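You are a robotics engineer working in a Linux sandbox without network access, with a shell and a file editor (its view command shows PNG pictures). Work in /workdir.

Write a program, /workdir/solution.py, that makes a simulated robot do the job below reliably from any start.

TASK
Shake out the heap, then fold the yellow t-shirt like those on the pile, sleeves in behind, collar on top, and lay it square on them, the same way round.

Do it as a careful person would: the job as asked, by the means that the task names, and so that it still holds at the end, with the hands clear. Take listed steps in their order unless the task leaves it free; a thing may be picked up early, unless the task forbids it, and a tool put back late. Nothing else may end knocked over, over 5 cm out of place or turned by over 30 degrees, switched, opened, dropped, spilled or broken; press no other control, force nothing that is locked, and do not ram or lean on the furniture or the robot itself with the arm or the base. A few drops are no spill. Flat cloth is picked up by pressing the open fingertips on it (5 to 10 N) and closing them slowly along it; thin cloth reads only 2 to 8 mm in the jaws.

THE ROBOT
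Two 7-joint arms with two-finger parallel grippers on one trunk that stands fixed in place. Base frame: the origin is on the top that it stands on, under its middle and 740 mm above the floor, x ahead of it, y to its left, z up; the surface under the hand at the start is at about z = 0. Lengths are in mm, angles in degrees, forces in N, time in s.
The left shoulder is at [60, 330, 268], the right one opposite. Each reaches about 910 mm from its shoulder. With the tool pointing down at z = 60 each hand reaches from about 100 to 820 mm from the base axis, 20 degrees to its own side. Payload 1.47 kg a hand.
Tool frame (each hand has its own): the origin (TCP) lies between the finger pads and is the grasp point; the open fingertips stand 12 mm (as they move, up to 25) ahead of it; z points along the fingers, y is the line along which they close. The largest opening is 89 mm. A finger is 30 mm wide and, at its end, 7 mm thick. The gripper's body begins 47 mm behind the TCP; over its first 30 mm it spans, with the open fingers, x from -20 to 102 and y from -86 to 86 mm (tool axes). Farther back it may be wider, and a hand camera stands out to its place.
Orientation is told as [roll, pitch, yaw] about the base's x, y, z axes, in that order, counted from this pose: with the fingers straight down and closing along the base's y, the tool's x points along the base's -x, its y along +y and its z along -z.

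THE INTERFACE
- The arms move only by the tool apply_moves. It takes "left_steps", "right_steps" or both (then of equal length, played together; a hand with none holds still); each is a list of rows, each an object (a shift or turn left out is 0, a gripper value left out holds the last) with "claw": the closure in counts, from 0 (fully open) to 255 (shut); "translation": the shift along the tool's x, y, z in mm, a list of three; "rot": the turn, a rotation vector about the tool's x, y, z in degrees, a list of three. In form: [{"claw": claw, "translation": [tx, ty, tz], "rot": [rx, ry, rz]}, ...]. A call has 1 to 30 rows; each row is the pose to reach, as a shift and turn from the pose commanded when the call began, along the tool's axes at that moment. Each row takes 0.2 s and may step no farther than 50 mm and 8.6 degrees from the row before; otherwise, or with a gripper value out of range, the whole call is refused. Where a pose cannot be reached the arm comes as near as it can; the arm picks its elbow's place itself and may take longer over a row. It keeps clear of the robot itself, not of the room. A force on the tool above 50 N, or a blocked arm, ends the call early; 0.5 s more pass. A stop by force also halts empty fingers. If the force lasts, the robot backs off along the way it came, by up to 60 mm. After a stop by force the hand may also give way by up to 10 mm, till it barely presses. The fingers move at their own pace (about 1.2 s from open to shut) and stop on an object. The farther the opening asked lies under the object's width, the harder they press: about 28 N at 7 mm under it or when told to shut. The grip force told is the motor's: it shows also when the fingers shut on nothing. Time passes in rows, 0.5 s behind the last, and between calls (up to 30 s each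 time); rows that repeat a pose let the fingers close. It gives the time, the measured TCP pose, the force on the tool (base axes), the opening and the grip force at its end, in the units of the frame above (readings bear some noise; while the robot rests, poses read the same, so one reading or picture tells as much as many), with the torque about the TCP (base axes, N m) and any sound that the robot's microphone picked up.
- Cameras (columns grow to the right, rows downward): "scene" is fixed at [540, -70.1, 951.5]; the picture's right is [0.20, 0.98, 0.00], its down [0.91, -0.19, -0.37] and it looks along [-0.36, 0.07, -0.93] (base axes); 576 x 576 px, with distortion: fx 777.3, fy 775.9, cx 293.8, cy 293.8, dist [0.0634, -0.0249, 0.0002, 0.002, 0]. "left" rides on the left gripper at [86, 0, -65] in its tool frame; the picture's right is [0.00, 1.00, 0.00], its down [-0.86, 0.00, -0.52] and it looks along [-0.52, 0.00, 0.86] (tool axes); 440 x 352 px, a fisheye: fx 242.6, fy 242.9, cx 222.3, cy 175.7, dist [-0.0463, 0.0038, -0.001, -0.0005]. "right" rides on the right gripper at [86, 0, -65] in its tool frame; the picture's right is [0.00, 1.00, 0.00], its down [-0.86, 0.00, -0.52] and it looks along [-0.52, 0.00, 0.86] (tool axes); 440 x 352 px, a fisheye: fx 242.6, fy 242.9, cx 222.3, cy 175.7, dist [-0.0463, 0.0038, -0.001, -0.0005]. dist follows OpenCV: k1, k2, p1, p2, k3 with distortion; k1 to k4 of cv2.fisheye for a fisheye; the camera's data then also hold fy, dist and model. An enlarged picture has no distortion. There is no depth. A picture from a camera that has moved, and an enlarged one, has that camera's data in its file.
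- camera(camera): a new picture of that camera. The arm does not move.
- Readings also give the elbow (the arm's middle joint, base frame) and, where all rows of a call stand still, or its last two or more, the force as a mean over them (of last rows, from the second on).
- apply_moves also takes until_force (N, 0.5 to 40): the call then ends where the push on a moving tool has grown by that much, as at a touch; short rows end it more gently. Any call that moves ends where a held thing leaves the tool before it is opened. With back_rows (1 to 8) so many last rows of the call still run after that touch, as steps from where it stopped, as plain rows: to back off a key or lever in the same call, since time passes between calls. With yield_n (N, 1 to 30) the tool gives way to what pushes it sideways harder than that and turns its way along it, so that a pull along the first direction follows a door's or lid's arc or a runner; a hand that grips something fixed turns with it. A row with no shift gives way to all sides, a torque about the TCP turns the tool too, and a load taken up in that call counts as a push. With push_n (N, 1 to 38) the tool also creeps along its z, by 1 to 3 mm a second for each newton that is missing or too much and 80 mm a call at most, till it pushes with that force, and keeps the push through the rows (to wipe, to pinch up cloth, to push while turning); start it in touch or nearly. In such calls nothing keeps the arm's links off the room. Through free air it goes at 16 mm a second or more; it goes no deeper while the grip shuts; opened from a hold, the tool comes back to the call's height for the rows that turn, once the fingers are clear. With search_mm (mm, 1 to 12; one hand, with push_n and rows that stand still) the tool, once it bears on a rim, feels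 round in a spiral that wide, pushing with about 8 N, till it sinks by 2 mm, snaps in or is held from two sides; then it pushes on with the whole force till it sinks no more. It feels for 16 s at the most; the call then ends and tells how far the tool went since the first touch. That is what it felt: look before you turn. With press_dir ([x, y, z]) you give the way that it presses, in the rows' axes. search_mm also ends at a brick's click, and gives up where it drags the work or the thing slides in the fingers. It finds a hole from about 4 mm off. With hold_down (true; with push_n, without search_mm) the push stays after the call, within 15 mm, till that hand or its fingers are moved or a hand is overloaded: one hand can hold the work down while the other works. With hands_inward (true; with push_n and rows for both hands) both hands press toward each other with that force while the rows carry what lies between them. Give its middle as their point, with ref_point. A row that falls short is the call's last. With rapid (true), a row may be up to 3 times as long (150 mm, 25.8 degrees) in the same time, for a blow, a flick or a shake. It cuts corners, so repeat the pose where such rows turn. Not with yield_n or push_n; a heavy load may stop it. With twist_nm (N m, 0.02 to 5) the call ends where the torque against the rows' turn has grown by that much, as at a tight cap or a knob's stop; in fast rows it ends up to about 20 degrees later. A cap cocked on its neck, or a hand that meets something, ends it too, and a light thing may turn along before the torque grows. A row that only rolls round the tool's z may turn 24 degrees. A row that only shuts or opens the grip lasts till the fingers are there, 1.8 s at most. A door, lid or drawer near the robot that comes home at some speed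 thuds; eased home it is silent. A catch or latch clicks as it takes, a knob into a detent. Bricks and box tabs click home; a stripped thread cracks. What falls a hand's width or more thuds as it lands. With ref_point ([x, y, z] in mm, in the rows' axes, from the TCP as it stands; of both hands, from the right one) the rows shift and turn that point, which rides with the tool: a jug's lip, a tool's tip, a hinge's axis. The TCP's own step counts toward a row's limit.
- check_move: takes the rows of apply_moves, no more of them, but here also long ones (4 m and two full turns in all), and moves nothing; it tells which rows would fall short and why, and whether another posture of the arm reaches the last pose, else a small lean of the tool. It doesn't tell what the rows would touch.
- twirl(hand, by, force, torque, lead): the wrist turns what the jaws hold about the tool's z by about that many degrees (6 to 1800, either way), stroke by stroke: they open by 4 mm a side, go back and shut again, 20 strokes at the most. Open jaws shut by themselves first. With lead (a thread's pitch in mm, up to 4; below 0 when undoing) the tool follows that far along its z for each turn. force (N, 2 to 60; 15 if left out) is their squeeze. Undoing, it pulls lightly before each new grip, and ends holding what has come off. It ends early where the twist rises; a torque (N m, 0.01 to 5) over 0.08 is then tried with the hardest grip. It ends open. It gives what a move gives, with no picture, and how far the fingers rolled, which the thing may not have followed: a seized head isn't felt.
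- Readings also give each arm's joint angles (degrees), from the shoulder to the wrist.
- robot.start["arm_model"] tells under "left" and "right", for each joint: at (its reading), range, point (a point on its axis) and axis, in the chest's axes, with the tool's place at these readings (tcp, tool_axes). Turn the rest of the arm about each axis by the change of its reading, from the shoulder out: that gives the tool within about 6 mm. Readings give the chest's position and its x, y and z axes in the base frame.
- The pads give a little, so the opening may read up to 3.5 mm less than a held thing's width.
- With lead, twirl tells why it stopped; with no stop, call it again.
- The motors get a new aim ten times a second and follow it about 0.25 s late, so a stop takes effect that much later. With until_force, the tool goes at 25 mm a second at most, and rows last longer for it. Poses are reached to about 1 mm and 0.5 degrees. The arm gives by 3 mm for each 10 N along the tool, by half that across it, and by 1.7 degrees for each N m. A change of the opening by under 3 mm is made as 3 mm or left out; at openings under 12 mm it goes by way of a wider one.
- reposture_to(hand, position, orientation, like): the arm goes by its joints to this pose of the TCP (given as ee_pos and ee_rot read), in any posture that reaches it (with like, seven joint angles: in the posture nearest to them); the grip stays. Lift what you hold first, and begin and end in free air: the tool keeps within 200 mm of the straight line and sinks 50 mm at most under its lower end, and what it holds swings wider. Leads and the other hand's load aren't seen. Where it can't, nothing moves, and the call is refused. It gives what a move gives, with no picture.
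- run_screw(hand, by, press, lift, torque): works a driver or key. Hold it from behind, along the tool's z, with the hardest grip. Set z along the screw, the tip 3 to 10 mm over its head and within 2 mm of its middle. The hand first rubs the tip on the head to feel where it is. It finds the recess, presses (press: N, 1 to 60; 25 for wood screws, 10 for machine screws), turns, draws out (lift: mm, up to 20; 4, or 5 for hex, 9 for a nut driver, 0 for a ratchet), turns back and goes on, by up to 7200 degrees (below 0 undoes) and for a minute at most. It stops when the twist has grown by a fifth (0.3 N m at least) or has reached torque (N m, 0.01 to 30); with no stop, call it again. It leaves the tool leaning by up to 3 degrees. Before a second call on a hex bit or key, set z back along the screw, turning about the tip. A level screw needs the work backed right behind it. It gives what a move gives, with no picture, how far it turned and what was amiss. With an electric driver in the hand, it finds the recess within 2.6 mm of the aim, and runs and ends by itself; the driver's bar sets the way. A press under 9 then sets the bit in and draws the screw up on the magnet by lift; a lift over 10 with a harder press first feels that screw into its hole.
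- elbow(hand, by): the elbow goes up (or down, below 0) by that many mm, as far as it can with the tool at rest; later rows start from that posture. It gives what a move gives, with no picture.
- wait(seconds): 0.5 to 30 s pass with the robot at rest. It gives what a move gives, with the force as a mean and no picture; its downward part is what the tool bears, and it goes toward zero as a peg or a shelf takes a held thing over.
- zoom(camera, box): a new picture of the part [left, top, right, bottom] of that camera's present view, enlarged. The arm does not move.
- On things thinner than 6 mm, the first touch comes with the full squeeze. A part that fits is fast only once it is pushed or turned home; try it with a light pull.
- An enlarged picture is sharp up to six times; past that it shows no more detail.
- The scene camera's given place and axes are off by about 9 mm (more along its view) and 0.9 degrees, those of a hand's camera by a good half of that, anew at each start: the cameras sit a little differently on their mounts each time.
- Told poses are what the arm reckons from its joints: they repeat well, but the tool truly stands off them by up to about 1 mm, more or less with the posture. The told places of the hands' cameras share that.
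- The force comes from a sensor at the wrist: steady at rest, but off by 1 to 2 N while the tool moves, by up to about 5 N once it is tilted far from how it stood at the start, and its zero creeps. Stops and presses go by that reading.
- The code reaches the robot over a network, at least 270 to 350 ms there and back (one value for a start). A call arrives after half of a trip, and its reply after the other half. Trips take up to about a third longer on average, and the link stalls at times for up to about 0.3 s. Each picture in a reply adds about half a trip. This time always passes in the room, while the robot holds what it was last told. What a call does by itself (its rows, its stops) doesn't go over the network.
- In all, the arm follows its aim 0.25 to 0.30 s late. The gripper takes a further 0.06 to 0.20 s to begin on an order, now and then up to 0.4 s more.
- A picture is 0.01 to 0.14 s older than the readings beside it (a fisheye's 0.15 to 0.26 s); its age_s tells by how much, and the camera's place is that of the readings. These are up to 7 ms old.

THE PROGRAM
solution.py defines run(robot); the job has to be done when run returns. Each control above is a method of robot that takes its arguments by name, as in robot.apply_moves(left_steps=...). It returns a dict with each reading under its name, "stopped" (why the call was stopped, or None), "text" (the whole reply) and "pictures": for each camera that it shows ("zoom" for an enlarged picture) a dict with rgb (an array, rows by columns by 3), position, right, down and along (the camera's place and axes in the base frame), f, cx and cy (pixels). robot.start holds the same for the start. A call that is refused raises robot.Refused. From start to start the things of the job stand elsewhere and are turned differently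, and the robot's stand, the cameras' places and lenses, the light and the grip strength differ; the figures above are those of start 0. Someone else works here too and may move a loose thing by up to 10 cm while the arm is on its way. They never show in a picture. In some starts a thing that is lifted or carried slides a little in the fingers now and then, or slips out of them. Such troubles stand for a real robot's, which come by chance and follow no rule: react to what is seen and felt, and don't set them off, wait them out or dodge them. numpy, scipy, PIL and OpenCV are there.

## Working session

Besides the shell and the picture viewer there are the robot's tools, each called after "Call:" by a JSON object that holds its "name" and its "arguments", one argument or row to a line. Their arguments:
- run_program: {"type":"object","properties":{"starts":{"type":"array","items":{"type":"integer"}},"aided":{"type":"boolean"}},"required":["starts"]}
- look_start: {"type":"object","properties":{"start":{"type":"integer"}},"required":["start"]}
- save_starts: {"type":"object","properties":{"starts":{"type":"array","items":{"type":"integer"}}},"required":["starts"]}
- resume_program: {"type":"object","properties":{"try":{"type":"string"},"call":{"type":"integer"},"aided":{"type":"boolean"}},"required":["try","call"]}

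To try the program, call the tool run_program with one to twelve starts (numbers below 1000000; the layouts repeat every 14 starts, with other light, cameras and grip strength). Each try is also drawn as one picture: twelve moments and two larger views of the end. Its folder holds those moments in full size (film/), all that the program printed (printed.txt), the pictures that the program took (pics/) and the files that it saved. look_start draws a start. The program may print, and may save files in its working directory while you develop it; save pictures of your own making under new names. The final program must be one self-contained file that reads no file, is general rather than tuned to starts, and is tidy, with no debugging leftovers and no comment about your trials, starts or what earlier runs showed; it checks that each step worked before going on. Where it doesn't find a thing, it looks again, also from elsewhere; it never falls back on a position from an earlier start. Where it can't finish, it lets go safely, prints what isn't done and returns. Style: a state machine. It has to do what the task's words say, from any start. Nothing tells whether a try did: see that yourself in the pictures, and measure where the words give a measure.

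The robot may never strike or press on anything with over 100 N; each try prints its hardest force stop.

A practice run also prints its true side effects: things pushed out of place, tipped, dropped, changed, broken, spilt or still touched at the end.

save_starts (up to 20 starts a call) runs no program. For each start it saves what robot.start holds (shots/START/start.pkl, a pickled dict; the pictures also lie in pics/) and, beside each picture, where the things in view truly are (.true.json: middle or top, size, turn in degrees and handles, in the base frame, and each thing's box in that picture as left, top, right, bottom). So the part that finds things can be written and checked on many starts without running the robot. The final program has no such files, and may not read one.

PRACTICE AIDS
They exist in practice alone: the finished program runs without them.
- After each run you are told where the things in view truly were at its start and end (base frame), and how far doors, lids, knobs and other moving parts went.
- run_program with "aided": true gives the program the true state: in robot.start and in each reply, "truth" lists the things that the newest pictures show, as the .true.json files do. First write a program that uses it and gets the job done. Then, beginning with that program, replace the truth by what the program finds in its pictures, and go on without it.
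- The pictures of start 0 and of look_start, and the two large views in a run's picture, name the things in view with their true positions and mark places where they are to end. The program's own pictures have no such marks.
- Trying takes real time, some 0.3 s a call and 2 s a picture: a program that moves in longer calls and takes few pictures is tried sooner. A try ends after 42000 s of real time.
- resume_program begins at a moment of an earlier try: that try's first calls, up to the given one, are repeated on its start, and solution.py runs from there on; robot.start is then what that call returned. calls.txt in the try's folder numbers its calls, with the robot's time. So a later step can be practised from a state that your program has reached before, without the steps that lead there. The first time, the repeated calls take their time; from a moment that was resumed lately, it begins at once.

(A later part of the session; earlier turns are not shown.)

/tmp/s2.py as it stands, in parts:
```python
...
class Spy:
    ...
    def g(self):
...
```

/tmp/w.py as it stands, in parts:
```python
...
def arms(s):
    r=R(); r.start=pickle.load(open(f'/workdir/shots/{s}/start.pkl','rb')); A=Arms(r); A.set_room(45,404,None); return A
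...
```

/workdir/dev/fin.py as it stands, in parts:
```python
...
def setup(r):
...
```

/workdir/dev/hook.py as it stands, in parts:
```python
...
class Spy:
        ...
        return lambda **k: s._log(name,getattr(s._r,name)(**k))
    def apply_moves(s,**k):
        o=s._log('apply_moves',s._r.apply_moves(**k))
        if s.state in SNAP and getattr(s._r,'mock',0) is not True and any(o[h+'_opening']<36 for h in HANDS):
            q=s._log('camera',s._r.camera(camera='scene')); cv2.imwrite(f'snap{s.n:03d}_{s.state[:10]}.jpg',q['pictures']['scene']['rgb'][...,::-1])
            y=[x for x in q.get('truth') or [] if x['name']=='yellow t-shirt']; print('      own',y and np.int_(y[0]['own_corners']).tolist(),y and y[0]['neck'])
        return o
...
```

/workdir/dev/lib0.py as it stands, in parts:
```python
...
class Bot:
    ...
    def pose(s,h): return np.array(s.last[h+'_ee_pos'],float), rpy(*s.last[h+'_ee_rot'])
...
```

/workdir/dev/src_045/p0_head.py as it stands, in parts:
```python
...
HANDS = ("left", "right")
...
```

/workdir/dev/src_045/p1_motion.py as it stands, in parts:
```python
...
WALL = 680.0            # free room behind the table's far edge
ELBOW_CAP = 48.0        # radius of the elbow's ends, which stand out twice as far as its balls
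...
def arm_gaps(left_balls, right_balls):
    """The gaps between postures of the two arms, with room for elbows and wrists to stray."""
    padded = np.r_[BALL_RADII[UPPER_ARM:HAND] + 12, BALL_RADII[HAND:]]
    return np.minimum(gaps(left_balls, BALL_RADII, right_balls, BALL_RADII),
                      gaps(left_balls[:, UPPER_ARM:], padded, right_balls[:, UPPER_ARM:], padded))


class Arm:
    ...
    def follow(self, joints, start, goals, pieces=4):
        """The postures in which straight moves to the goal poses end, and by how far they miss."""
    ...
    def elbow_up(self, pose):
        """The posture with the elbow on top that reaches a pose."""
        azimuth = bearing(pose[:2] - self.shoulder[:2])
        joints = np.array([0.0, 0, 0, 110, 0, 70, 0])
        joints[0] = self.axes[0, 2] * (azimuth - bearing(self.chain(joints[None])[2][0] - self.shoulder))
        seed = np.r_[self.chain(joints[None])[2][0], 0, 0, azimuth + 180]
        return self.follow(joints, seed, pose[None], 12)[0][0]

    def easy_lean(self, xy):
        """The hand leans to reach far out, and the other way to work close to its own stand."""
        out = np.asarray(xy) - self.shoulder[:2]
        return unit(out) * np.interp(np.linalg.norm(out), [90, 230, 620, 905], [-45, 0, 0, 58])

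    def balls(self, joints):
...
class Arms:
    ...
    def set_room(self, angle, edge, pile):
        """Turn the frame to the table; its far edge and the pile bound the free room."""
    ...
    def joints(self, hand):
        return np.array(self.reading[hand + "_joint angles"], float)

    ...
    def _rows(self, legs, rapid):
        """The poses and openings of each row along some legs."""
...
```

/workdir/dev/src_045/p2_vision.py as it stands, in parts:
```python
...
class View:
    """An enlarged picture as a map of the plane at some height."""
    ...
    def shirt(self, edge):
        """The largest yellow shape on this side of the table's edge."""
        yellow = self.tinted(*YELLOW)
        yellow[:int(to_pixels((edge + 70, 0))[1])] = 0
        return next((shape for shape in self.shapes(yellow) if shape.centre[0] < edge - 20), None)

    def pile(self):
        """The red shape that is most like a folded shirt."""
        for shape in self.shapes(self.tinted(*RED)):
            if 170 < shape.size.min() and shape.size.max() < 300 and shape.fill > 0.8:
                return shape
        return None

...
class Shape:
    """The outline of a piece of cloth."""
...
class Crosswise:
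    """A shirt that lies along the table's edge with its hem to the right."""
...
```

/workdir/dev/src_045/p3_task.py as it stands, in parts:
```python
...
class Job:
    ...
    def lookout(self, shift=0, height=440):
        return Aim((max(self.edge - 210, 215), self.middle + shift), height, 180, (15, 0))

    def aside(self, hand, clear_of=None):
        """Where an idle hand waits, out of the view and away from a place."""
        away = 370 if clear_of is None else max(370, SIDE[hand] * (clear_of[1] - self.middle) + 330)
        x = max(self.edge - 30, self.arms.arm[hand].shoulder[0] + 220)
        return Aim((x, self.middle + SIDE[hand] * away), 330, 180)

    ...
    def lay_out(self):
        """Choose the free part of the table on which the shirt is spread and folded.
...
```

```bash
cd /workdir && ls runs/045_start378 runs/045_start378/film; ls runs/045_start378/pics | tail -50; sed -n 1,210p runs/045_start378/calls.txt | tr '\n' ';' | sed 's/apply_moves/m/g; s/ s / /g'; cat dev/fin.py; cat dev/fv.py; cat dev/hook.py
```

```text
runs/045_start378:
calls.txt
film
film.png
pics
printed.txt
solution.py

runs/045_start378/film:
00_0s.png
01_38s.png
02_69s.png
03_115s.png
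04_147s.png
05_226s.png
06_286s.png
07_407s.png
08_511s.png
09_711s.png
10_835s.png
11_939s.png
109_zoom.json
109_zoom.png
121_zoom.json
121_zoom.png
132_zoom.json
132_zoom.png
144_zoom.json
144_zoom.png
154_zoom.json
154_zoom.png
165_zoom.json
165_zoom.png
176_zoom.json
176_zoom.png
188_zoom.json
188_zoom.png
199_zoom.json
199_zoom.png
204_zoom.json
204_zoom.png
210_zoom.json
210_zoom.png
215_zoom.json
215_zoom.png
221_zoom.json
221_zoom.png
232_zoom.json
232_zoom.png
242_zoom.json
242_zoom.png
252_zoom.json
252_zoom.png
255_zoom.json
255_zoom.png
267_zoom.json
267_zoom.png
278_zoom.json
278_zoom.png
286_zoom.json
286_zoom.png
293_zoom.json
293_zoom.png
299_zoom.json
299_zoom.png
301_zoom.json
301_zoom.png
303_zoom.json
303_zoom.png
315_zoom.json
315_zoom.png
1 2.0 m;2 6.9 reposture_to;3 10.8 reposture_to;4 11.9 m;5 12.3 zoom;6 12.8 zoom;7 17.2 m;8 17.5 zoom;9 22.6 m;10 22.9 zoom;11 27.2 m;12 27.5 zoom;13 31.9 m;14 32.3 zoom;15 37.9 m;16 38.2 zoom;17 41.7 m;18 43.1 reposture_to;19 45.4 reposture_to;20 45.7 zoom;21 47.6 m;22 53.1 m;23 59.6 m;24 62.6 m;25 63.0 zoom;26 69.0 m;27 72.5 m;28 75.7 m;29 78.5 m;30 83.9 m;31 86.4 m;32 89.7 m;33 91.2 reposture_to;34 91.6 zoom;35 99.1 m;36 102.8 m;37 105.3 m;38 108.1 m;39 114.6 m;40 116.7 m;41 118.8 m;42 119.2 zoom;43 122.5 m;44 123.6 m;45 124.0 zoom;46 130.4 m;47 134.9 m;48 138.1 m;49 140.8 m;50 146.7 m;51 150.5 m;52 153.8 m;53 155.2 reposture_to;54 156.6 reposture_to;55 156.9 zoom;56 167.2 m;57 170.5 m;58 173.2 m;59 175.9 m;60 181.8 m;61 185.9 m;62 190.5 m;63 190.9 zoom;64 199.5 m;65 202.8 m;66 205.6 m;67 208.3 m;68 214.3 m;69 219.1 m;70 222.8 m;71 224.4 reposture_to;72 225.9 reposture_to;73 226.2 zoom;74 235.4 m;75 238.8 m;76 241.6 m;77 244.4 m;78 250.6 m;79 254.6 m;80 258.4 m;81 258.7 zoom;82 270.4 m;83 273.7 m;84 277.2 m;85 279.8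 m;86 285.9 m;87 290.1 m;88 293.8 m;89 295.5 reposture_to;90 296.9 reposture_to;91 297.3 zoom;92 304.5 m;93 307.7 m;94 310.2 m;95 313.0 m;96 318.9 m;97 322.6 m;98 326.4 m;99 327.7 reposture_to;100 328.0 zoom;101 335.7 m;102 338.9 m;103 342.2 m;104 345.1 m;105 351.1 m;106 354.9 m;107 358.8 m;108 360.2 reposture_to;109 361.6 reposture_to;110 361.9 zoom;111 369.9 m;112 373.2 m;113 375.9 m;114 378.6 m;115 384.8 m;116 388.7 m;117 392.6 m;118 393.9 reposture_to;119 394.2 zoom;120 407.2 m;121 410.6 m;122 414.2 m;123 417.0 m;124 423.3 m;125 427.5 m;126 431.2 m;127 433.1 reposture_to;128 433.4 zoom;129 445.8 m;130 449.1 m;131 452.6 m;132 455.2 m;133 461.0 m;134 465.3 m;135 469.2 m;136 470.8 reposture_to;137 472.3 reposture_to;138 472.7 zoom;139 484.2 m;140 487.5 m;141 491.4 m;142 494.0 m;143 500.0 m;144 504.1 m;145 507.8 m;146 509.5 reposture_to;147 510.8 reposture_to;148 511.1 zoom;149 517.8 m;150 522.3 m;151 526.8 m;152 530.0 m;153 532.6 m;154 539.3 m;155 541.7 m;156 544.6 m;157 546.2 reposture_to;158 546.6 zoom;159 556.4 m;160 558.5 m;161 560.6 m;162 564.4 m;163 564.7 zoom;164 574.7 m;165 577.2 m;166 579.3 m;167 583.0 m;168 583.4 zoom;169 591.7 m;170 593.9 m;171 596.0 m;172 599.3 m;173 599.6 zoom;174 601.2 m;175 606.6 m;176 612.8 m;177 615.5 m;178 615.9 zoom;179 622.0 m;180 625.6 m;181 629.1 m;182 631.9 m;183 637.5 m;184 639.6 m;185 642.5 m;186 644.0 reposture_to;187 645.5 reposture_to;188 645.9 zoom;189 654.6 m;190 658.9 m;191 662.0 m;192 664.7 m;193 672.1 m;194 674.5 m;195 678.5 m;196 679.8 reposture_to;197 680.2 zoom;198 688.0 m;199 692.9 m;200 697.4 m;201 700.0 m;202 702.7 m;203 709.1 m;204 711.2 m;205 716.9 m;206 717.3 zoom;207 720.7 m;208 721.8 m;209 722.2 zoom;210 728.8 m;"python3 dev/fin.py RUNDIRS : replay the inspections of runs of the final build"
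import sys,glob,cv2,pickle,json,os,numpy as np; sys.path.insert(0,'/workdir/dev'); from mont import mont
exec(''.join(open(f).read() for f in sorted(glob.glob('/workdir/src/p?_*.py'))))
def pics(r):
    P=[]
    for f in sorted(glob.glob(r+'/pics/*_zoom.json'),key=lambda f:int(os.path.basename(f).split('_')[0])):
        p={k:np.array(v) if isinstance(v,list) else v for k,v in json.load(open(f)).items()}; p['rgb']=cv2.imread(f[:-4]+'png')[...,::-1]; p['n']=os.path.basename(f).split('_')[0]; P.append(p)
    return P
def setup(r):
    P=pics(r); S=int(r.split('start')[-1]); c='/tmp/fin_'+r.replace('/','_')+'.pkl'
    while int(P[3]['n'])-int(P[2]['n'])==1: P=P[2:]; print(S,'survey looked again')
    class R: start=pickle.load(open(f'/workdir/shots/{S%14}/start.pkl','rb'))
    j=Job(R)
    if not os.path.exists(c):
        shots=list(zip(['left','right','left','left','right','right'],P)); t=far_edge([View(p,np.eye(3),0) for p in P[:2]]); j.arms.set_room(*t,None)
        E=mount_errors(shots,j.arms.frame,t[1]); pickle.dump((E,far_edge([View(remounted(p,E[h]),np.eye(3),0) for h,p in shots])),open(c,'wb'))
    j.errors,(a,j.edge)=pickle.load(open(c,'rb')); j.arms.set_room(a,j.edge,None)
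    j.V=lambda p,h,z:View(remounted(p,j.errors[h]),j.arms.frame,z)
    j.note_pile(j.V(P[6],'right',40)); j.lay_out(); return j,P,S
if __name__=='__main__':
  ims=[];n=[]
  for r in sys.argv[1:]:
    j,P,S=setup(r); rows=[]
    for p in P[7:]:
        if np.linalg.norm(p['position']-P[6]['position'])>40: continue
        v=j.V(p,'right',40)
        if j.note_pile(v): continue
        v=j.V(p,'right',52); s=v.shirt(j.edge)
        if s is None: continue
        w=j.collar_way; k=Packet(s,w); ax=np.array([w,leftward(w)]); size=np.array([j.length,j.width])+RIM; sp=(s.points-j.target)@ax.T
        e=np.array([sp.min(0)+size/2,sp.max(0)-size/2-(COLLAR_TIPS,0)])
        txt='%d L%-2d %4s pile %3.0f %4.0f %3.0fx%3.0f gap %3.0f shirt %3.0f| misfit %3.0f %3.0f ang %4.1f| fold %3.0f collar %3.0f sides %3.0f %3.0f | jut %2.0f rough %2.0f fill %.2f crease %4.0f red %2.0f'%(S,S%14,p['n'],*j.pile.centre,j.length,j.width,j.stand_gap(j.pile),j.stand_gap(s),*((k.length,k.width)-size),angle_between(w,k.way),e[0,0],e[1,0],e[0,1],e[1,1],k.jut,k.rough,s.fill,v.crease_area(s,w),v.pile_beside(s,j.other_red))
        x,y=np.round(to_pixels(j.pile.centre)).astype(int); rows.append((txt,v.rgb[y-105:y+105,x-100:x+100],f"{S} {p['n']}"))
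    for t,i,m in rows[-1:] if os.environ.get('LAST') else rows: print(t); ims.append(i); n.append(m)
  k=min(len(ims),int(os.environ.get('K',8))); mont([cv2.resize(i,None,fx=2,fy=2,interpolation=cv2.INTER_CUBIC) for i in ims],n,k,min(400,1600//k))
"python3 dev/fv.py RUNDIR FROM TO [cols]: maps of the pictures of a final-build run"
import sys; sys.path.insert(0,'/workdir/dev'); from fin import *
j,P,S=setup(sys.argv[1]); ims=[];n=[]
for p in P:
    if int(sys.argv[2])<=int(p['n'])<=int(sys.argv[3]):
        h='right' if np.linalg.norm(p['position']-P[6]['position'])<40 else 'left'
        v=j.V(p,h,4); x0,y0=np.int_(to_pixels((j.edge+60,j.middle+380))); x1,y1=np.int_(to_pixels((-20,j.middle-620))); ims.append(v.rgb[y0:y1,x0:x1]); n.append(f"{S} {p['n']}")
k=int(sys.argv[4]) if len(sys.argv)>4 else 4; mont(ims,n,k,1600//k)

# ---- dev hook ----
import os as _os,sys as _sys,pickle as _pk,time as _time,traceback as _tb
np.set_printoptions(precision=1,suppress=True,linewidth=220)
class Spy:
    def __init__(s,r): s._r=r; s.start=r.start; s.Refused=r.Refused; s.n=0; s.t0=_time.time(); s.k=0; s.job=None; s.state=''; s.truth=None
    def _log(s,name,o):
        s.n+=1
        if o.get('truth'): s.truth=o['truth']
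        if 'left_ee_pos' in o and name not in('zoom','camera'):
            f=lambda h:f"{h[0]} {np.round(o[h+'_ee_pos']).astype(int).tolist()} F{np.round(o[h+'_contact_force']).astype(int).tolist()} o{o[h+'_opening']}"
            print(f"   #{s.n} t={o['time_s']} [{_time.time()-s.t0:.0f}] {name[:5]} {f('left')} {f('right')}",(o['stopped'] or '')[:110],'SHORT '+o['text'][:300] if 'short' in o.get('text','') else '')
        if name=='check_move': print(f'   #{s.n} check',o['text'][:200])
        return o
    def __getattr__(s,name):
        return lambda **k: s._log(name,getattr(s._r,name)(**k))
    def apply_moves(s,**k):
        o=s._log('apply_moves',s._r.apply_moves(**k))
        if s.state in SNAP and getattr(s._r,'mock',0) is not True and any(o[h+'_opening']<36 for h in HANDS):
            q=s._log('camera',s._r.camera(camera='scene')); cv2.imwrite(f'snap{s.n:03d}_{s.state[:10]}.jpg',q['pictures']['scene']['rgb'][...,::-1])
            y=[x for x in q.get('truth') or [] if x['name']=='yellow t-shirt']; print('      own',y and np.int_(y[0]['own_corners']).tolist(),y and y[0]['neck'])
        return o
    def zoom(s,**k):
        o=s._log('zoom',s._r.zoom(**k)); j=s.job
        if j.edge is not None and j.errors['left'].any():
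            s.k+=1; h=k['camera']; name=f"v{s.k:02d}_{s.state}"
            T={x['name']:x for x in s.truth or []}
            _pk.dump(dict(pic=remounted(o['pictures']['zoom'],j.errors[h]),frame=j.arms.frame,edge=j.edge,truth=T,call=s.n,pose=dict(j.arms.pose),mem=mem(j),state=s.state),open(name+'.pkl','wb'))
            y=T.get('yellow t-shirt'); print(f'   #{s.n} pic',name,y and (np.int_(y['own_corners']).tolist(),y['neck'],y['lies_open'],y['top_z']))
        return o
def mem(j):
    return dict(errors=j.errors,edge=j.edge,middle=j.middle,fold_line=j.fold_line,angle=-bearing(j.arms.frame[:2,0]),pile=j.pile.pixels,collar_way=j.collar_way,width=j.width,length=j.length,stage=j.stage,start={k:j.robot.start[k] for k in('arm_model','chest position')})
def insp(s,v,pile,w,L,W,red=np.uint8(0)):
    p=Packet(s,w); ax=np.array([w,leftward(w)]); size=np.array([L,W])+6; sp=(s.points-pile.centre)@ax.T
    return 'size %.0f %.0f rough %.0f jut %.0f fill %.2f print %.0f edges fold %.0f collar %.0f sides %.0f %.0f ang %.1f red %.0f crease %.0f'%(p.length,p.width,p.rough,p.jut,s.fill,v.print_area(s),sp[:,0].min()+size[0]/2,sp[:,0].max()-size[0]/2,sp[:,1].min()+size[1]/2,sp[:,1].max()-size[1]/2,angle_between(p.way,w),v.pile_beside(s,red),v.crease_area(s,w))
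def _wrap(name):
    f=getattr(Job,name)
    def g(self):
        self.robot.last=self.robot.state; self.robot.state=name; print('==',name)
        if name in STOP_AT: self.undone='dev stop'; return None
        r=f(self)
        if name=='survey' and r: print('   edge',round(self.edge),'mid',round(self.middle),'pile',self.pile.centre,round(self.width),round(self.length),self.collar_way,self.errors)
        if name=='assess' and self.shirt is not None:
            s=self.shirt; print('   shape',self.stage,int(s.area),s.centre,s.size,'fill %.2f'%s.fill,'print',int(self._v.print_area(s)),[round(float(t.cover),2) for t in s.tips()][:4])
            if self.stage in(2,3,4):
              try: l=Crosswise(s,self.width,self.stage==4); print('   cross w %.0f %.0f len %.0f hemskew %.1f taper %.1f rough %.0f/%.0f/%.0f beyond %.0f ang %.1f near %.0f collar %.0f'%(*l.widths.values(),l.length,l.hem_skew,l.taper,l.near.rough,l.far.rough,l.hem.rough,l.beyond,bearing(l.out),-l.near.level,l.collar),'line',round(self.fold_line),'errs',[round(x) for x in self.flap_errors.values()])
              except Exception as e: print(e)
        if name=='inspect' and self.shirt is not None: print('   insp',insp(self.shirt,self._v,self.pile,self.collar_way,self.length,self.width,self.other_red),r and r.__name__)
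        if name=='inspect' and r and r.__name__=='spread' and not REDO: self.undone='dev no redo'; return None
        if self.arms.reading['time_s']>TIME_LIMIT and name=='assess' and self.stage<STAGE_FREE: self.undone='dev time limit'; return None
        return r
    g.__name__=name; setattr(Job,name,g)
NWHY=2; REDO=False; STOP_AT=(); TIME_LIMIT=330; STAGE_FREE=4; VARIANTS={}; SPLIT=(); SNAP=(); RESUME=None
for _n in [n for n in('survey','assess','let_go','spread','take_edge','shake_out','take_sleeve','turn_over','lay_and_fold_near_side','fold_far_side','fold_in_half','fold_cuff','carry','inspect','lay_again','pat','search','break_free') if hasattr(Job,n)]: _wrap(_n)
_move=Arms.move; _plan=Arms.plan; _stretch=Job.stretch; _cl=Job.carry_legs
def _pl(self,*a): self.last=_plan(self,*a); return self.last
def _st(self,*a):
    r=_stretch(self,*a); print('   span %.0f'%r); return r
def _c(self,g,l,short): self._short=short; return _cl(self,g,l,short)
def why(A,p):
    b={h:A.arm[h].balls(p.joints[h][None]) for h in HANDS}; out=[]
    def near(x,rx,y,ry):
        D=np.linalg.norm(x[:,None]-y,axis=2)-rx[:,None]-ry; i,j=np.unravel_index(D.argmin(),D.shape); return D.min(),i,j
    P=np.r_[BALL_RADII[6:13]+12,BALL_RADII[13:]]; d,i,j=near(b['left'][0][6:],P,b['right'][0][6:],P); out.append((d,i+6,j+6,'padded'))
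    out.append((*near(b['left'][0],BALL_RADII,b['right'][0],BALL_RADII),'between'))
    for h in HANDS:
        x=b[h][0]; q=p.joints[h]; a=A.arm[h]; d,i,j=near(x[4:],BALL_RADII[4:],A.mast,MAST_BALLS[:,3]); out.append((d,i+4,j,h+' mast'))
        d,i,j=near(x[10:],BALL_RADII[10:]+13*(np.arange(10,len(x))>=len(x)-3),x[:4],BALL_RADII[:4]); out.append((d,i+10,j,h+' own'))
        if A.edge: w=x[4:,0]-BALL_RADII[4:]-(A.edge-WALL); out.append((w.min(),w.argmin()+4,0,h+' wall'))
        out.append((A.room_gap(b[h])[0]+.1,0,0,h+' room')); sl=np.minimum(q-a.limits[:,0],a.limits[:,1]-q); out.append((4*sl.min(),sl.argmin()+1,int(q[sl.argmin()]),h+' joint'))
        out.append((30-5*np.linalg.norm(a.chain(q[None])[2][0]-p.poses[h][:3]),0,0,h+' miss'))
    d,i,j,n=min(out); return '%s %.0f (%d,%d) leg %d L%s R%s'%(n,d,i,j,len(p.stations),p.poses['left'].round().astype(int).tolist(),p.poses['right'].round().astype(int).tolist())
_best=Arms.best
def _b(self,options,legs_of,least=0):
    r=_best(self,options,legs_of,least)
    if r is None:
        ps=sorted((self.plan(legs_of(o),least) for o in options),key=lambda p:(-len(p.stations),-p.worst))
        for p in ps[:NWHY]: print('   ?? best',why(self,p))
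    return r
Arms.best=_b
def _mv(self,legs,**k):
    globals()['MOST_ROWS']=8 if self.robot.state in SPLIT and not k and any(self.opening(h)<22 for h in HANDS) else 30
    if k.get('rapid') and self.robot.state in('carry','lay_again'): print('   short',self.robot.job._short,[[int(x) for h in HANDS for x in st[-1][h][3:]] for _,st in self.plan(legs).stations[:7]])
    if self.robot.state in('lay_and_fold_near_side','shake_out') and not k and len(legs)>3 and legs[1].aims and legs[1].aims['left'].z==170: print('   drag end',[(np.round(a.xy).tolist(),round(a.z)) for a in legs[3].aims.values()])
    try: return _move(self,legs,**k)
    except Setback as e:
        p=self.last; print('   !! move',e,why(self,p),'of',len(legs),self.pose,[self.joints(h) for h in HANDS]); raise
    finally:
        p=self.last
        if p.safe and 'until_force' not in k:
            e=[np.linalg.norm(self.arm[h].chain(p.joints[h][None])[0][0,3]-self.arm[h].chain(self.joints(h)[None])[0][0,3]) for h in HANDS]
            print('      plan worst %.0f now %.0f elbow err %.0f %.0f'%(p.worst,self.clearance(),*e),'lean',self.pose['left'][3:].round(),self.pose['right'][3:].round())
_see=Job.see
def _s(self,*a): self._v=_see(self,*a); return self._v
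Job.see=_s
_pinch=Job.pinch
def _pi(self,g):
    if g: print('   grips',{h[0]:(x.spot.round().tolist(),round(x.yaw),round(x.skew)) for h,x in g.items()},'u %.0f'%self.lay.far.beyond(g['left'].spot) if self.robot.state=='fold_far_side' else '')
    return _pinch(self,g)
Job.pinch=_pi
Arms.move=_mv; Arms.plan=_pl; Job.stretch=_st; Job.carry_legs=_c
def run(robot):
    real=getattr(robot,'mock',0) is not True
    if real:
        _sys.stdout=open('log.txt','w',buffering=1)
        S=int(_os.getcwd().split('start')[-1].split('_')[0])
        globals().update(VARIANTS.get(S,{})); print('start',S,VARIANTS.get(S))
    spy=Spy(robot)
    if RESUME:
        d=_pk.load(open(RESUME,'rb')); m=d['mem']; spy.start={**m['start'],**robot.start}; j=spy.job=Job(spy)
        for k in('errors','edge','middle','fold_line','collar_way','width','length','stage'): setattr(j,k,m[k])
        j.surveyed=True; j.other_red=np.uint8(0); j.pile=Shape(m['pile'][:,None]); j.target=j.pile.centre+2*j.collar_way; j.arms.set_room(m['angle'],j.edge,j.pile); j.lay_out(); j.survey=getattr(j,d['state'])
    else: spy.job=Job(spy)
    if not real: robot.spy=spy
    try: spy.job.run()
    except Exception: _tb.print_exc(file=_sys.stdout)
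def side_view(j):
    c=j.pile.centre; j.travel({'right':j.aside('right',c)}); j.travel({'left':Aim(c+[20,270],110,270,(0,-25))})
    cv2.imwrite('snap999_side.jpg',cv2.resize(j.robot._r.zoom(camera='left',box=[110,30,330,250])['pictures']['zoom']['rgb'][...,::-1],(440,440)))
```

```bash
cd /workdir && cat dev/mock.py; cat src/p2_vision.py | sed -n 1,60p
```

```text
"kinematic mock with scripted cloth outlines, to catch bugs and check reach"
import pickle,sys,os,time
src=open(os.environ.get('SRC','/workdir/solution.py')).read(); exec(src)
LAY={0:(45,403,(143,-528),185,(265,-276)),1:(0,503,(256,-484),177,(369,-226)),3:(0,503,(281,-333),179,(359,-59)),4:(0,503,(285,-330),186,(360,-55)),6:(0,503,(264,-434),176,(313,-166)),7:(0,453,(172,-569),188,(311,-318)),8:(0,453,(198,-584),179,(269,-308)),10:(0,503,(296,-334),179,(344,-24)),11:(0,453,(216,-575),184,(303,-295)),12:(0,503,(320,-339),172,(386,-54))}
HALF=np.array([(0,177),(290,177),(295,215),(360,260),(438,138),(462,78),(478,58),(458,25),(458,0)],float); SHIRT=np.vstack([HALF,HALF[::-1]*[1,-1]])
HEAP=np.array([(118,-62),(80,30),(10,95),(-22,104),(-60,50),(-80,20),(-119,0),(-100,-30),(-50,-70),(30,-95),(70,-80)],float)
class Mock:
    mock=True
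    class Refused(Exception): pass
    def __init__(s,S,flip=False):
        s.start=pickle.load(open(f'/workdir/shots/{S}/start.pkl','rb')); s.L=LAY[S]; s.A=Arms(s); s.j={h:s.A.joints(h) for h in HANDS}; s.t=0; s.o={h:88. for h in HANDS}; s.done=[]; s.flip=flip
        s.B=Arms(s); w=heading(s.L[3]); s.B.set_room(s.L[0],s.L[1],Shape(np.round(to_pixels([np.array(s.L[2])+a*w+b*leftward(w) for a,b in((114,101),(114,-101),(-114,-101),(-114,101))])).astype(np.int32)[:,None])); s.low=(99,'');s.lean={}
    def read(s,stopped=None):
        r={'time_s':round(s.t,1),'stopped':stopped}
        for h in HANDS:
            _,_,tip,R=s.A.arm[h].chain(s.j[h][None]); r[h+'_ee_pos']=tip[0]-25*R[0][:,2]; r[h+'_ee_rot']=Rotation.from_matrix(R[0]@TOOL_DOWN).as_euler('xyz',degrees=True)
            r[h+'_joint angles']=s.j[h]; r[h+'_opening']=max(s.o[h],7.); r[h+'_contact_force']=[0,0,0]
        return r
    def watch(s):
        b={h:s.B.arm[h].balls(s.j[h][None]) for h in HANDS}; st=s.spy.state
        g=[gaps(b['left'],BALL_RADII,b['right'],BALL_RADII)[0,0]]+[s.B.room_gap(b[h])[0] for h in HANDS]
        ln=[np.degrees(np.arccos(-s.A.arm[h].chain(s.j[h][None])[3][0][2,2].clip(-1,1))) for h in HANDS]
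        if min(g)<2: print('   LOW',st,np.round(g),why(s.B,Plan({h:np.r_[s.B.arm[h].chain(s.j[h][None])[2][0],0,0,0] for h in HANDS},s.j)))
        e=s.lean.setdefault(st,[99,99,99,0,0]); s.lean[st]=[min(a,int(x)) for a,x in zip(e,g)]+[max(a,int(x)) for a,x in zip(e[3:],ln)]
    def apply_moves(s,rapid=False,until_force=None,**k):
        base={h:s.A.arm[h].chain(s.j[h][None])[2:] for h in HANDS}; n=len(next(iter(k.values()))); assert n<=30; prev={h:(np.zeros(3),np.zeros(3)) for h in HANDS}
        for i in range(n):
            for key,rows in k.items():
                h=key[:-6]; row=rows[i]; R0=base[h][1][0]; t=np.array(row['translation']); rv=np.array(row['rot'])
                da=np.degrees((Rotation.from_rotvec(prev[h][1],degrees=True).inv()*Rotation.from_rotvec(rv,degrees=True)).magnitude())
                if np.linalg.norm(t-prev[h][0])>50*(3 if rapid else 1) or da>8.6*(3 if rapid else 1): raise s.Refused(f'row too long {np.linalg.norm(t-prev[h][0])} {da}')
                prev[h]=(t,rv); R=R0@Rotation.from_rotvec(rv,degrees=True).as_matrix(); tip=base[h][0][0]-25*R0[:,2]+R0@t+25*R[:,2]
                for it in range(4):
                    P,ax,p,Rc=s.A.arm[h].chain(s.j[h][None]); e=np.r_[(tip-p[0])/300,Rotation.from_matrix(R@Rc[0].T).as_rotvec()]
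                    J=np.c_[np.cross(ax[0],p[0]-P[0])/300,ax[0]].T; s.j[h]=s.j[h]+np.degrees(np.linalg.pinv(J,1e-3)@e)*(.5 if it==0 else 1)
                    lim=np.array(s.start['arm_model'][h]['range']); s.j[h]=np.clip(s.j[h],lim[:,0],lim[:,1])
                if 'claw' in row: s.o[h]=88.8*(1-row['claw']/255)
            s.t+=.2; s.watch()
            if until_force and abs(np.diff([(s.B.arm[h].chain(s.j[h][None])[2])[0,1] for h in HANDS]))>{'spread':450,'take_edge':328}.get(s.prev,380): s.t+=.85; return s.read('touch')
        s.t+=.85; return s.read()
    def check_move(s,**k): return {'text':'every row is in reach','stopped':None}
    def reposture_to(s,hand,position,orientation,like):
        a=s.j[hand].copy()
        for f in np.linspace(0,1,10): s.j[hand]=a+f*(np.array(like)-a); s.watch()
        s.t+=3; return s.read()
    def zoom(s,camera,box):
        ang,E,pc,pw,hc=s.L; j=s.spy.job; st=s.spy.state; im=np.zeros((1400,1700,3),np.uint8); im[:]=(35,60,35)
        def poly(P,c): cv2.fillPoly(im,[np.round(np.c_[800-np.array(P)[:,1],900-np.array(P)[:,0]]).astype(np.int32)],c)
        rect=lambda a,b,c,d:[(a,c),(b,c),(b,d),(a,d)]
        poly(rect(E-700,E,-900,800),(90,125,150)); poly(rect(E-480,E-30,pc[1]+415,pc[1]+990),(65,100,70))
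        for k in range(9): poly(rect(E-455+50*k,E-453+50*k,pc[1]+440,pc[1]+965),(110,140,110)); poly(rect(E-455,E-55,pc[1]+440+50*k,pc[1]+442+50*k),(110,140,110))
        C=j.middle or 0; x0=(j.fold_line or 0)+float(os.environ.get('DX',-10)); Y=(170,125,35); last=[x for x in s.done if x not in('assess','survey','let_go')]
        if st!='assess' and st not in s.done[-1:]: pass
        prev=s.prev if st=='assess' else None
        ROT=float(os.environ.get('ROT',-8)) if ang else 0
        def rot(P): o=np.array([x0,C+200]); return (np.array(P)-o)@Rotation.from_euler('z',ROT,degrees=True).as_matrix()[:2,:2].T+o+[0,float(os.environ.get('DY',0))]
        if st=='spread': sg=1 if s.o['left']<20 else -1; poly([(E-170,C+240*sg),(E-110,C-100*sg),(E-190,C-220*sg),(E-240,C-100*sg)],Y)
        elif st=='take_sleeve': poly(np.clip(SHIRT,[200,-999],999)+[E-462-49+float(os.environ.get("SX",0)),C+np.clip(40-C,0,40)+float(os.environ.get("SY",0))],Y)
        elif prev=='shake_out': poly((np.array([(0,177),(0,-177),(-260,-177),(-300,-230),(-330,-170),(-330,170),(-300,230),(-260,177)])@Rotation.from_euler('z',12,degrees=True).as_matrix()[:2,:2])+[E-85,C],Y)
        elif prev=='lay_and_fold_near_side':
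            poly(rot(np.clip(SHIRT[:,::-1],[-105,-999],999)+[x0+105,C-200]),Y)
            if s.flip: poly(rect(x0+80,x0+125,C+80,C+125),(150,50,40)); s.flip=False
        elif prev=='fold_far_side': poly(rot(np.clip(SHIRT[:,::-1],[-100,-999],[100,999])*np.c_[1+SHIRT[:,0]/5500,SHIRT[:,0]*0+1]+[x0+108,C-200]),Y)
        elif prev=='fold_in_half': poly(rot(rect(x0,x0+210,C+30,C+275)),Y)
        elif st in('assess','survey'): poly(HEAP+hc,Y)
        _,_,tip,R=s.B.arm[camera].chain(s.j[camera][None]); R=R[0]; pos=tip[0]+R@[86,0,-90]; ax=np.array([R@[0,1,0],R@[-.856,0,-.517],R@[-.517,0,.856]])
        K=np.array([[197.5,0,225],[0,197.5,291],[0,0,1]]); Hm=lambda z:K@ax@np.c_[[0,-1,0],[-1,0,0],np.array([900,800,z])-pos]
        out=cv2.warpPerspective(im,Hm(0),(440,440)); im[:]=0; w=heading(pw); poly([np.array(pc)+a*w+b*leftward(w) for a,b in rect(-114,114,-101,101)],(130,50,40)); poly([np.array(pc)+a*w+b*leftward(w) for a,b in rect(60,64,-40,40)],(80,30,25))
        top=cv2.warpPerspective(im,Hm(40),(440,440)); out=np.where(top[...,:1]>60,top,out); F=s.B.frame; s.t+=.5
        return {**s.read(),'pictures':{'zoom':dict(rgb=out,position=F.T@pos,right=F.T@ax[0],down=F.T@ax[1],along=F.T@ax[2],f=197.5,cx=225,cy=291)}}
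    prev=None
if __name__=='__main__':
    os.makedirs('/tmp/mock',exist_ok=True); os.chdir('/tmp/mock')
    for kv in sys.argv[2:]: k,v=kv.split('='); globals()[k]=eval(v)
    for S in sys.argv[1].split(','):
        m=Mock(int(S.rstrip('f')),S.endswith('f')); t=time.time(); out=sys.stdout; sys.stdout=open(f'/tmp/mock/log{S}.txt','w')
        Spy.__setattr__=lambda s,k,v:(setattr(m,'prev',s.__dict__.get('state')) if k=='state' else None,object.__setattr__(s,k,v))[0]
        STEPS_TO_REFOLD=0; MOST_STEPS=int(os.environ.get('N',20)); run(m); sys.stdout.close(); sys.stdout=out; L=open(f'/tmp/mock/log{S}.txt').read().split('\n')
        print(S,f'cpu {time.time()-t:.0f} sim {m.t:.0f}',' '.join(l[3:12] for l in L if (l.startswith('==') or 'short' in l) and 'assess' not in l),'|',L[-2][:150]); print('    ',{k[:8]:v for k,v in m.lean.items()})

# ---------------------------------------------------------------------------------------------
# Seeing: pictures are redrawn as maps of a level plane, and shapes are measured on these.

MAP_CORNER = np.array([660.0, 560.0])   # x and y of a map's first pixel
MAP_SIZE = (960, 540)
PIXEL = 1.5
YELLOW, RED = (11, 32, 135), (-12, 9, 105)      # ranges of hue, and the least saturation
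HEM_PER_WIDTH = 1.65                    # a shirt's width, in widths of a folded one
SHOULDER_PER_WIDTH = 0.645              # and the length of its shoulder, out to the line of its side


def to_pixels(xy):
    return ((MAP_CORNER - np.asarray(xy)) / PIXEL)[..., ::-1]


def to_plane(pixels):
    return MAP_CORNER - np.asarray(pixels, float)[..., ::-1] * PIXEL


def disc(radius):
    size = 2 * int(radius / PIXEL) + 1
    return cv2.getStructuringElement(cv2.MORPH_ELLIPSE, (size, size))


def plane_to_picture(picture, frame, height):
    """The homography from a map's pixels to those of an enlarged picture."""
    axes = np.array([picture["right"], picture["down"], picture["along"]]) @ frame.T
    lens = np.array([[picture["f"], 0, picture["cx"]], [0, picture["f"], picture["cy"]], [0, 0, 1]])
    corner = np.r_[MAP_CORNER, height] - frame @ picture["position"]
    return lens @ axes @ np.c_[[0, -PIXEL, 0], [-PIXEL, 0, 0], corner]


def remounted(picture, error):
    """A picture's camera data set right by the turn and shift of the camera on its mount."""
    axes = np.array([picture["right"], picture["down"], picture["along"]])
    right, down, along = Rotation.from_rotvec(error[:3], degrees=True).as_matrix() @ axes
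    return {**picture, "right": right, "down": down, "along": along,
            "position": picture["position"] + error[3:] @ axes}


class View:
    """An enlarged picture as a map of the plane at some height."""

    def __init__(self, picture, frame, height):
        self.rgb = cv2.warpPerspective(
            np.ascontiguousarray(picture["rgb"]), plane_to_picture(picture, frame, height), MAP_SIZE,
            flags=cv2.INTER_LINEAR | cv2.WARP_INVERSE_MAP)
        self.hue, self.colour, self.light = cv2.split(
            cv2.cvtColor(cv2.GaussianBlur(self.rgb, (3, 3), 0), cv2.COLOR_RGB2HSV))

    def tinted(self, low, high, colour):
        hue = (self.hue.astype(int) - low) % 180 <= high - low
        return (hue & (self.colour > colour) & (self.light > 22)).astype(np.uint8)

    def shapes(self, mask):
        mask = cv2.morphologyEx(mask, cv2.MORPH_CLOSE, disc(3))
        mask = cv2.morphologyEx(mask, cv2.MORPH_OPEN, disc(3))
        contours = cv2.findContours(mask, cv2.RETR_EXTERNAL, cv2.CHAIN_APPROX_NONE)[0]
        contours = [c for c in contours if cv2.contourArea(c) * PIXEL ** 2 > 6000]
```

```bash
cd /workdir && cat > dev/offf.py <<'EOF'
"python3 dev/offf.py STATE (PKL | RUNDIR:N) .. : plan a fold offline and show the elbows' distance from the wall"
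import sys,pickle,time; sys.path.insert(0,'/workdir/dev')
from fin import *
np.set_printoptions(precision=0,suppress=True,linewidth=220)
class R:
    class Refused(Exception): pass
def load(f):
    if ':' in f:
        r,n=f.split(':'); j,P,S=setup(r); v=j.V([p for p in P if int(p['n'])==int(n)][0],'left',4); A=j.arms
        for h,a in (('left',j.lookout(10)),('right',j.aside('right'))): A.pose[h]=np.r_[a.xy,a.z,A.arm[h].easy_lean(a.xy)+a.lean,a.yaw]
    else:
        d=pickle.load(open(f,'rb')); m=d['mem']; S=int(f.split('start')[1].split('/')[0])
        r=R(); r.start={**pickle.load(open(f'/workdir/shots/{S%14}/start.pkl','rb')),**m['start']}; j=Job(r)
        for k in('errors','edge','middle','fold_line','collar_way','width','length','stage'): setattr(j,k,m[k])
        j.pile=Shape(m['pile'][:,None]); j.target=j.pile.centre+2*j.collar_way; j.arms.set_room(m['angle'],j.edge,j.pile); j.lay_out()
        A=j.arms; A.pose=dict(d['pose']); v=View(d['pic'],d['frame'],4)
    A.reading=dict(A.reading)
    for h in HANDS: A.reading[h+'_joint angles']=A.arm[h].elbow_up(A.pose[h]); A.reading[h+'_opening']=7
    j.shirt=v.shirt(j.edge); return j,v
def wall(A,h,q):
    b=A.arm[h].balls(q[None]); e=b[0,6:8,0]; return e.mean()-np.ptp(e)-ELBOW_CAP-(A.edge-WALL)
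def kin(j,verbose):
    A=j.arms; j.low={h:999 for h in HANDS}; j.gap=999
    def move(legs,**k):
        rows=A._rows(legs,k.get('rapid')); out=[]
        for poses,jaws in rows:
            for h,p in poses.items():
                A.reading[h+'_joint angles']=A.arm[h].follow(A.joints(h),A.pose[h],p[None])[0][0]; A.pose[h]=p
            out.append([wall(A,h,A.joints(h)) for h in HANDS]+[arm_gaps(*[A.arm[h].balls(A.joints(h)[None]) for h in HANDS])[0,0]])
            if verbose>1: print('   ',len(out),A.pose['right'],A.joints('right'),np.array(out[-1]))
        out=np.array(out)
        for i,h in enumerate(HANDS): j.low[h]=min(j.low[h],out[:,i].min())
        j.gap=min(j.gap,out[:,2].min())
        if verbose: print('  rows',len(rows),'right wall',out[:,1].astype(int).tolist())
    A.move=move
if __name__=='__main__':
  st=sys.argv[1]; V=int(os.environ.get('V',1))
  for f in sys.argv[2:]:
    j,v=load(f); j.lay=Crosswise(j.shirt,j.width,st=='fold_in_half'); kin(j,V); p=j.pinch
    def pinch(g): print(f,'edge %.0f'%j.edge,g and {h[0]:(x.spot.round().tolist(),round(x.yaw),x.lean,x.smooths) for h,x in g.items()}); p(g)
    j.pinch=pinch
    try: r=getattr(j,st)(); print('  ->',r.__name__,{h:int(x) for h,x in j.low.items()},'gap',int(j.gap))
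    except Setback as e: print(f,e)
EOF
V=2 python3 dev/offf.py fold_far_side runs/045_start378:286; ls runs/044_start{308/v18,336/v17,350/v11,322/v29}*; python3 dev/offf.py fold_far_side runs/044_start{308/v18,336/v17,350/v11,322/v29}*.pkl; for s in 308 336 350 322; do grep -A6 '== fold_far_side' runs/044_start$s/log.txt | cut -c1-170; done
```

```text
runs/045_start378:286 edge 404 {'l': ([399.0, -35.0], 172, 30.0, False), 'r': ([290.0, -369.0], 262, 30.0, True)}
    1 [ 369. -521.  310.    0.   -0.  187.] [ 19.  30.   3.  58.  -2.  91. -30.] [432. 185. 155.]
    2 [ 363. -506.  290.    0.   -0.  195.] [ 19.  26.   5.  68.  -2.  86. -36.] [436. 172. 187.]
    3 [ 357. -491.  270.    0.    0.  202.] [ 19.  23.   6.  76.  -2.  81. -42.] [440. 161. 205.]
    4 [ 351. -476.  250.    0.    0.  210.] [ 19.  20.   7.  83.  -3.  77. -49.] [444. 152. 209.]
    5 [ 346. -461.  230.    0.    0.  217.] [ 19.  18.   9.  89.  -3.  73. -55.] [448. 146. 211.]
    6 [ 340. -447.  210.    0.    0.  225.] [ 19.  17.  10.  95.  -3.  69. -61.] [450. 141. 217.]
    7 [ 334. -432.  190.    0.    0.  232.] [ 19.  16.  11. 100.  -3.  65. -67.] [449. 138. 211.]
    8 [ 328. -417.  170.    0.    0.  240.] [ 19.  15.  12. 104.  -4.  61. -72.] [447. 136. 197.]
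    9 [ 323. -402.  150.    0.    0.  247.] [ 19.  14.  14. 108.  -4.  58. -78.] [445. 136. 189.]
    10 [ 317. -387.  130.    0.    0.  255.] [ 19.  14.  15. 112.  -4.  54. -84.] [442. 137. 188.]
    11 [ 311. -372.  110.   -0.   -0.  262.] [ 19.  14.  16. 115.  -5.  51. -89.] [441. 140. 192.]
    12 [ 311. -372.   66.    0.    0.  262.] [ 19.  19.  15. 118.  -7.  44. -88.] [450. 158. 192.]
    13 [ 311. -372.   22.   -0.   -0.  262.] [ 20.  24.  14. 119.  -9.  38. -87.] [465. 179. 192.]
    14 [ 311. -372.   15.    0.    0.  262.] [ 20.  25.  14. 119. -10.  37. -86.] [468. 182. 192.]
    15 [ 311. -372.    7.    0.    0.  262.] [ 21.  26.  14. 119. -10.  36. -86.] [471. 186. 192.]
    16 [ 311. -372.   -1.   -0.   -0.  262.] [ 21.  27.  13. 119. -10.  35. -86.] [474. 190. 192.]
    17 [ 311. -372.   -1.   -0.   -0.  262.] [ 21.  27.  13. 119. -10.  35. -86.] [474. 190. 192.]
    18 [ 306. -371.    0.   -0.   -0.  262.] [ 21.  26.  14. 120. -10.  35. -86.] [474. 186. 188.]
    19 [ 301. -370.    1.   -0.   -0.  262.] [ 20.  25.  14. 121. -10.  34. -86.] [474. 183. 184.]
    20 [ 296. -370.    0.   -0.   -0.  262.] [ 20.  24.  14. 123. -10.  34. -86.] [474. 180. 180.]
    21 [ 290. -369.   -0.   -0.   -0.  262.] [ 20.  24.  14. 124. -10.  33. -86.] [474. 177. 176.]
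    22 [ 291. -369.   -0.   -0.   -0.  262.] [ 20.  24.  14. 124. -10.  33. -86.] [474. 177. 177.]
    23 [ 290. -369.   -0.   -0.   -0.  262.] [ 20.  24.  14. 124. -10.  33. -86.] [474. 177. 176.]
  rows 23 right wall [185, 171, 161, 152, 145, 141, 137, 136, 136, 137, 140, 158, 178, 182, 185, 189, 189, 186, 182, 179, 177, 177, 177]
    1 [ 287. -368.   11.    0.    0.  262.] [ 20.  22.  14. 125.  -9.  35. -87.] [472. 169. 175.]
    2 [ 285. -368.   21.    0.    0.  262.] [ 19.  20.  15. 125.  -9.  36. -87.] [471. 162. 173.]
    3 [ 282. -367.   32.    0.    0.  262.] [ 19.  18.  15. 126.  -8.  37. -88.] [471. 154. 173.]
    4 [ 272. -365.   38.    0.    0.  262.] [ 18.  16.  16. 128.  -7.  37. -88.] [474. 145. 173.]
    5 [ 263. -363.   43.    0.    0.  262.] [ 18.  14.  16. 130.  -6.  37. -89.] [479. 136. 174.]
    6 [ 254. -362.   48.    0.    0.  262.] [ 18.  12.  16. 132.  -5.  37. -89.] [487. 126. 171.]
    7 [ 244. -360.   54.    0.    0.  262.] [ 17.   9.  17. 134.  -4.  38. -90.] [496. 116. 157.]
    8 [ 236. -358.   52.    2.   -1.  262.] [ 17.   7.  17. 137.  -4.  34. -90.] [501. 107. 144.]
    9 [ 227. -356.   50.    3.   -1.  262.] [ 17.   5.  17. 141.  -4.  31. -89.] [507.  97. 132.]
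    10 [ 219. -354.   48.    5.   -2.  262.] [ 18.   3.  17. 145.  -4.  27. -89.] [513.  88. 122.]
    11 [ 210. -353.   47.    7.   -3.  262.] [ 18.   1.  17. 148.  -5.  24. -89.] [517.  79. 114.]
    12 [ 206. -352.   38.    9.   -4.  262.] [ 18.   1.  17. 151.  -8.  19. -86.] [505.  79. 112.]
    13 [ 202. -351.   30.   11.   -5.  262.] [ 17.   1.  16. 154. -13.  13. -81.] [488.  80. 110.]
    14 [ 199. -350.   22.   13.   -6.  262.] [ 17.   2.  14. 156. -24.   8. -72.] [466.  81. 109.]
    15 [ 199. -350.   25.   13.   -6.  262.] [ 17.   1.  15. 157. -22.   8. -74.] [469.  79. 109.]
    16 [ 199. -350.   25.   13.   -6.  262.] [ 17.   1.  15. 157. -22.   8. -74.] [469.  79. 109.]
    17 [ 199. -350.   25.   13.   -6.  262.] [ 17.   1.  15. 157. -22.   8. -74.] [469.  79. 109.]
    18 [ 190. -349.   29.   19.   -3.  262.] [ 21.  -1.  14. 163.   6.  -1. -97.] [466.  72. 114.]
    19 [ 182. -347.   34.   24.   -1.  262.] [  52.   -1.   -5.  157.   85.   -1. -166.] [463.  82. 121.]
    20 [ 173. -345.   38.   29.    2.  262.] [  49.   -3.   -7.  155.  119.    4. -203.] [460.  70. 129.]
    21 [ 173. -345.   64.   28.    7.  262.] [  48.  -13.  -10.  163.   73.    8. -160.] [490.  17. 138.]
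    22 [ 172. -345.   91.   26.   11.  262.] [  38.  -19.   -7.  164.   51.   19. -143.] [513. -26. 149.]
    23 [ 171. -345.  117.   24.   16.  262.] [  33.  -22.   -8.  161.   42.   30. -137.] [528. -49. 160.]
  rows 23 right wall [169, 161, 154, 145, 135, 126, 116, 106, 97, 88, 79, 78, 79, 81, 78, 78, 78, 71, 82, 70, 16, -26, -49]
  -> assess {'left': 432, 'right': -49} gap 109
runs/044_start308/v18_assess.pkl
runs/044_start322/v29_assess.pkl
runs/044_start336/v17_assess.pkl
runs/044_start350/v11_assess.pkl
runs/044_start308/v18_assess.pkl edge 405 {'l': ([398.0, -49.0], 171, 30.0, False), 'r': ([270.0, -375.0], 261, 30.0, True)}
  rows 23 right wall [155, 156, 157, 146, 138, 131, 126, 123, 121, 120, 122, 141, 163, 167, 171, 175, 175, 172, 168, 165, 162, 163, 162]
  rows 23 right wall [158, 153, 148, 143, 138, 132, 127, 120, 113, 107, 101, 98, 98, 95, 95, 95, 83, 71, 60, 45, 43, 52, 70]
  -> assess {'left': 432, 'right': 43} gap 112
runs/044_start336/v17_assess.pkl edge 403 {'l': ([397.0, -37.0], 172, 30.0, False), 'r': ([278.0, -370.0], 82, 30.0, True)}
  rows 25 right wall [157, 159, 161, 157, 150, 144, 139, 135, 133, 131, 131, 132, 134, 155, 178, 183, 187, 191, 191, 188, 184, 181, 178, 179, 178]
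  rows 26 right wall [171, 164, 157, 149, 141, 132, 124, 115, 106, 97, 89, 84, 84, 92, 88, 88, 88, 81, 73, 67, 30, 13, 11, 20, 36, 56]
  -> assess {'left': 433, 'right': 11} gap 163
runs/044_start350/v11_assess.pkl edge 405 {'l': ([398.0, -53.0], 170, 30.0, False), 'r': ([274.0, -376.0], 260, 30.0, True)}
  rows 23 right wall [156, 157, 159, 148, 140, 133, 129, 126, 124, 124, 126, 145, 167, 171, 175, 179, 179, 175, 172, 169, 166, 166, 166]
  rows 23 right wall [161, 155, 150, 144, 137, 131, 124, 117, 110, 103, 96, 94, 94, 91, 91, 91, 79, 68, 58, 39, 37, 47, 64]
  -> assess {'left': 431, 'right': 37} gap 110
runs/044_start322/v29_assess.pkl edge 403 {'l': ([389.0, -37.0], 172, 30.0, False), 'r': ([272.0, -372.0], 262, 30.0, True)}
  rows 23 right wall [156, 157, 158, 148, 140, 133, 128, 125, 124, 124, 126, 145, 167, 171, 175, 179, 179, 175, 172, 169, 166, 166, 166]
  rows 24 right wall [161, 155, 150, 143, 137, 131, 124, 116, 109, 102, 95, 94, 93, 93, 91, 91, 91, 79, 68, 58, 38, 36, 46, 64]
  -> assess {'left': 433, 'right': 36} gap 115
== fold_far_side
   grips {'l': ([398.0, -49.0], 171, 0), 'r': ([270.0, -375.0], 261, 0)} u 48
   #142 t=468.7 [3829] apply l [317, 247, 27] F[-1, 0, 7] o4.1 r [459, -71, 27] F[0, 1, 5] o3.5  
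      plan worst 14 now 23 elbow err 3 2 lean [ -0.   0. 171.] [ -0.  -0. 261.]
   #143 t=474.4 [3885] apply l [181, 150, 142] F[0, 0, -1] o40.9 r [398, -111, 141] F[0, 0, 0] o40.3  
      plan worst 20 now 27 elbow err 7 0 lean [ 9.  5. 99.] [ -8.   0. 261.]
== assess
== fold_far_side
   grips {'l': ([397.0, -37.0], 172, 0), 'r': ([278.0, -370.0], 82, 0)} u 47
   #138 t=466.6 [3860] apply l [304, 255, 27] F[-1, 0, 8] o3.6 r [460, -64, 27] F[0, 1, 3] o2.9  
      plan worst 17 now 29 elbow err 8 4 lean [ -0.   0. 172.] [ 0.  0. 82.]
   #139 t=472.9 [3933] apply l [162, 152, 143] F[0, 0, 0] o40.3 r [382, -122, 143] F[0, 0, 0] o40.1  
      plan worst 20 now 21 elbow err 5 3 lean [ 10.   8. 102.] [-8.  8. 82.]
== assess
--
== fold_far_side
   grips {'l': ([397.0, -25.0], 174, 0), 'r': ([290.0, -371.0], 84, 0)} u 43
   #256 t=891.1 [6594] apply l [301, 264, 27] F[0, 0, 6] o3.1 r [468, -56, 27] F[0, 0, 3] o3.1  
      plan worst 8 now 30 elbow err 3 3 lean [ -0.   0. 174.] [ 0.  0. 84.]
   #257 t=898.1 [6645] apply l [160, 160, 143] F[0, 1, 0] o40.1 r [364, -123, 144] F[-1, 0, 0] o40.1  
      plan worst 13 now 26 elbow err 7 2 lean [ 11.  12. 102.] [-16.  -8.  84.]
== assess
== fold_far_side
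   grips {'l': ([398.0, -53.0], 170, 0), 'r': ([274.0, -376.0], 260, 0)} u 42
   #93 t=298.6 [2321] apply l [321, 244, 27] F[0, -1, 5] o3.5 r [460, -70, 27] F[0, 1, 4] o2.9  
      plan worst 16 now 26 elbow err 4 2 lean [ -0.   0. 170.] [ -0.  -0. 260.]
   #94 t=304.3 [2390] apply l [180, 144, 142] F[0, -1, 0] o40.3 r [392, -117, 142] F[0, 0, 0] o40.6  
      plan worst 23 now 22 elbow err 8 1 lean [  9.   3. 100.] [ -8.   0. 260.]
== assess
== fold_far_side
   grips {'l': ([389.0, -37.0], 172, 0), 'r': ([272.0, -372.0], 262, 0)} u 40
   #229 t=777.6 [6193] apply l [303, 250, 27] F[0, 1, 5] o3.5 r [456, -70, 27] F[0, 0, 4] o3.1  
      plan worst 13 now 35 elbow err 3 2 lean [ -0.   0. 172.] [ -0.  -0. 262.]
   #230 t=783.5 [6232] apply l [173, 154, 143] F[-1, 0, 0] o40.6 r [389, -117, 142] F[0, 0, 0] o41.0  
      plan worst 22 now 21 elbow err 4 2 lean [ 10.   8. 102.] [ -8.   0. 262.]
== assess
```

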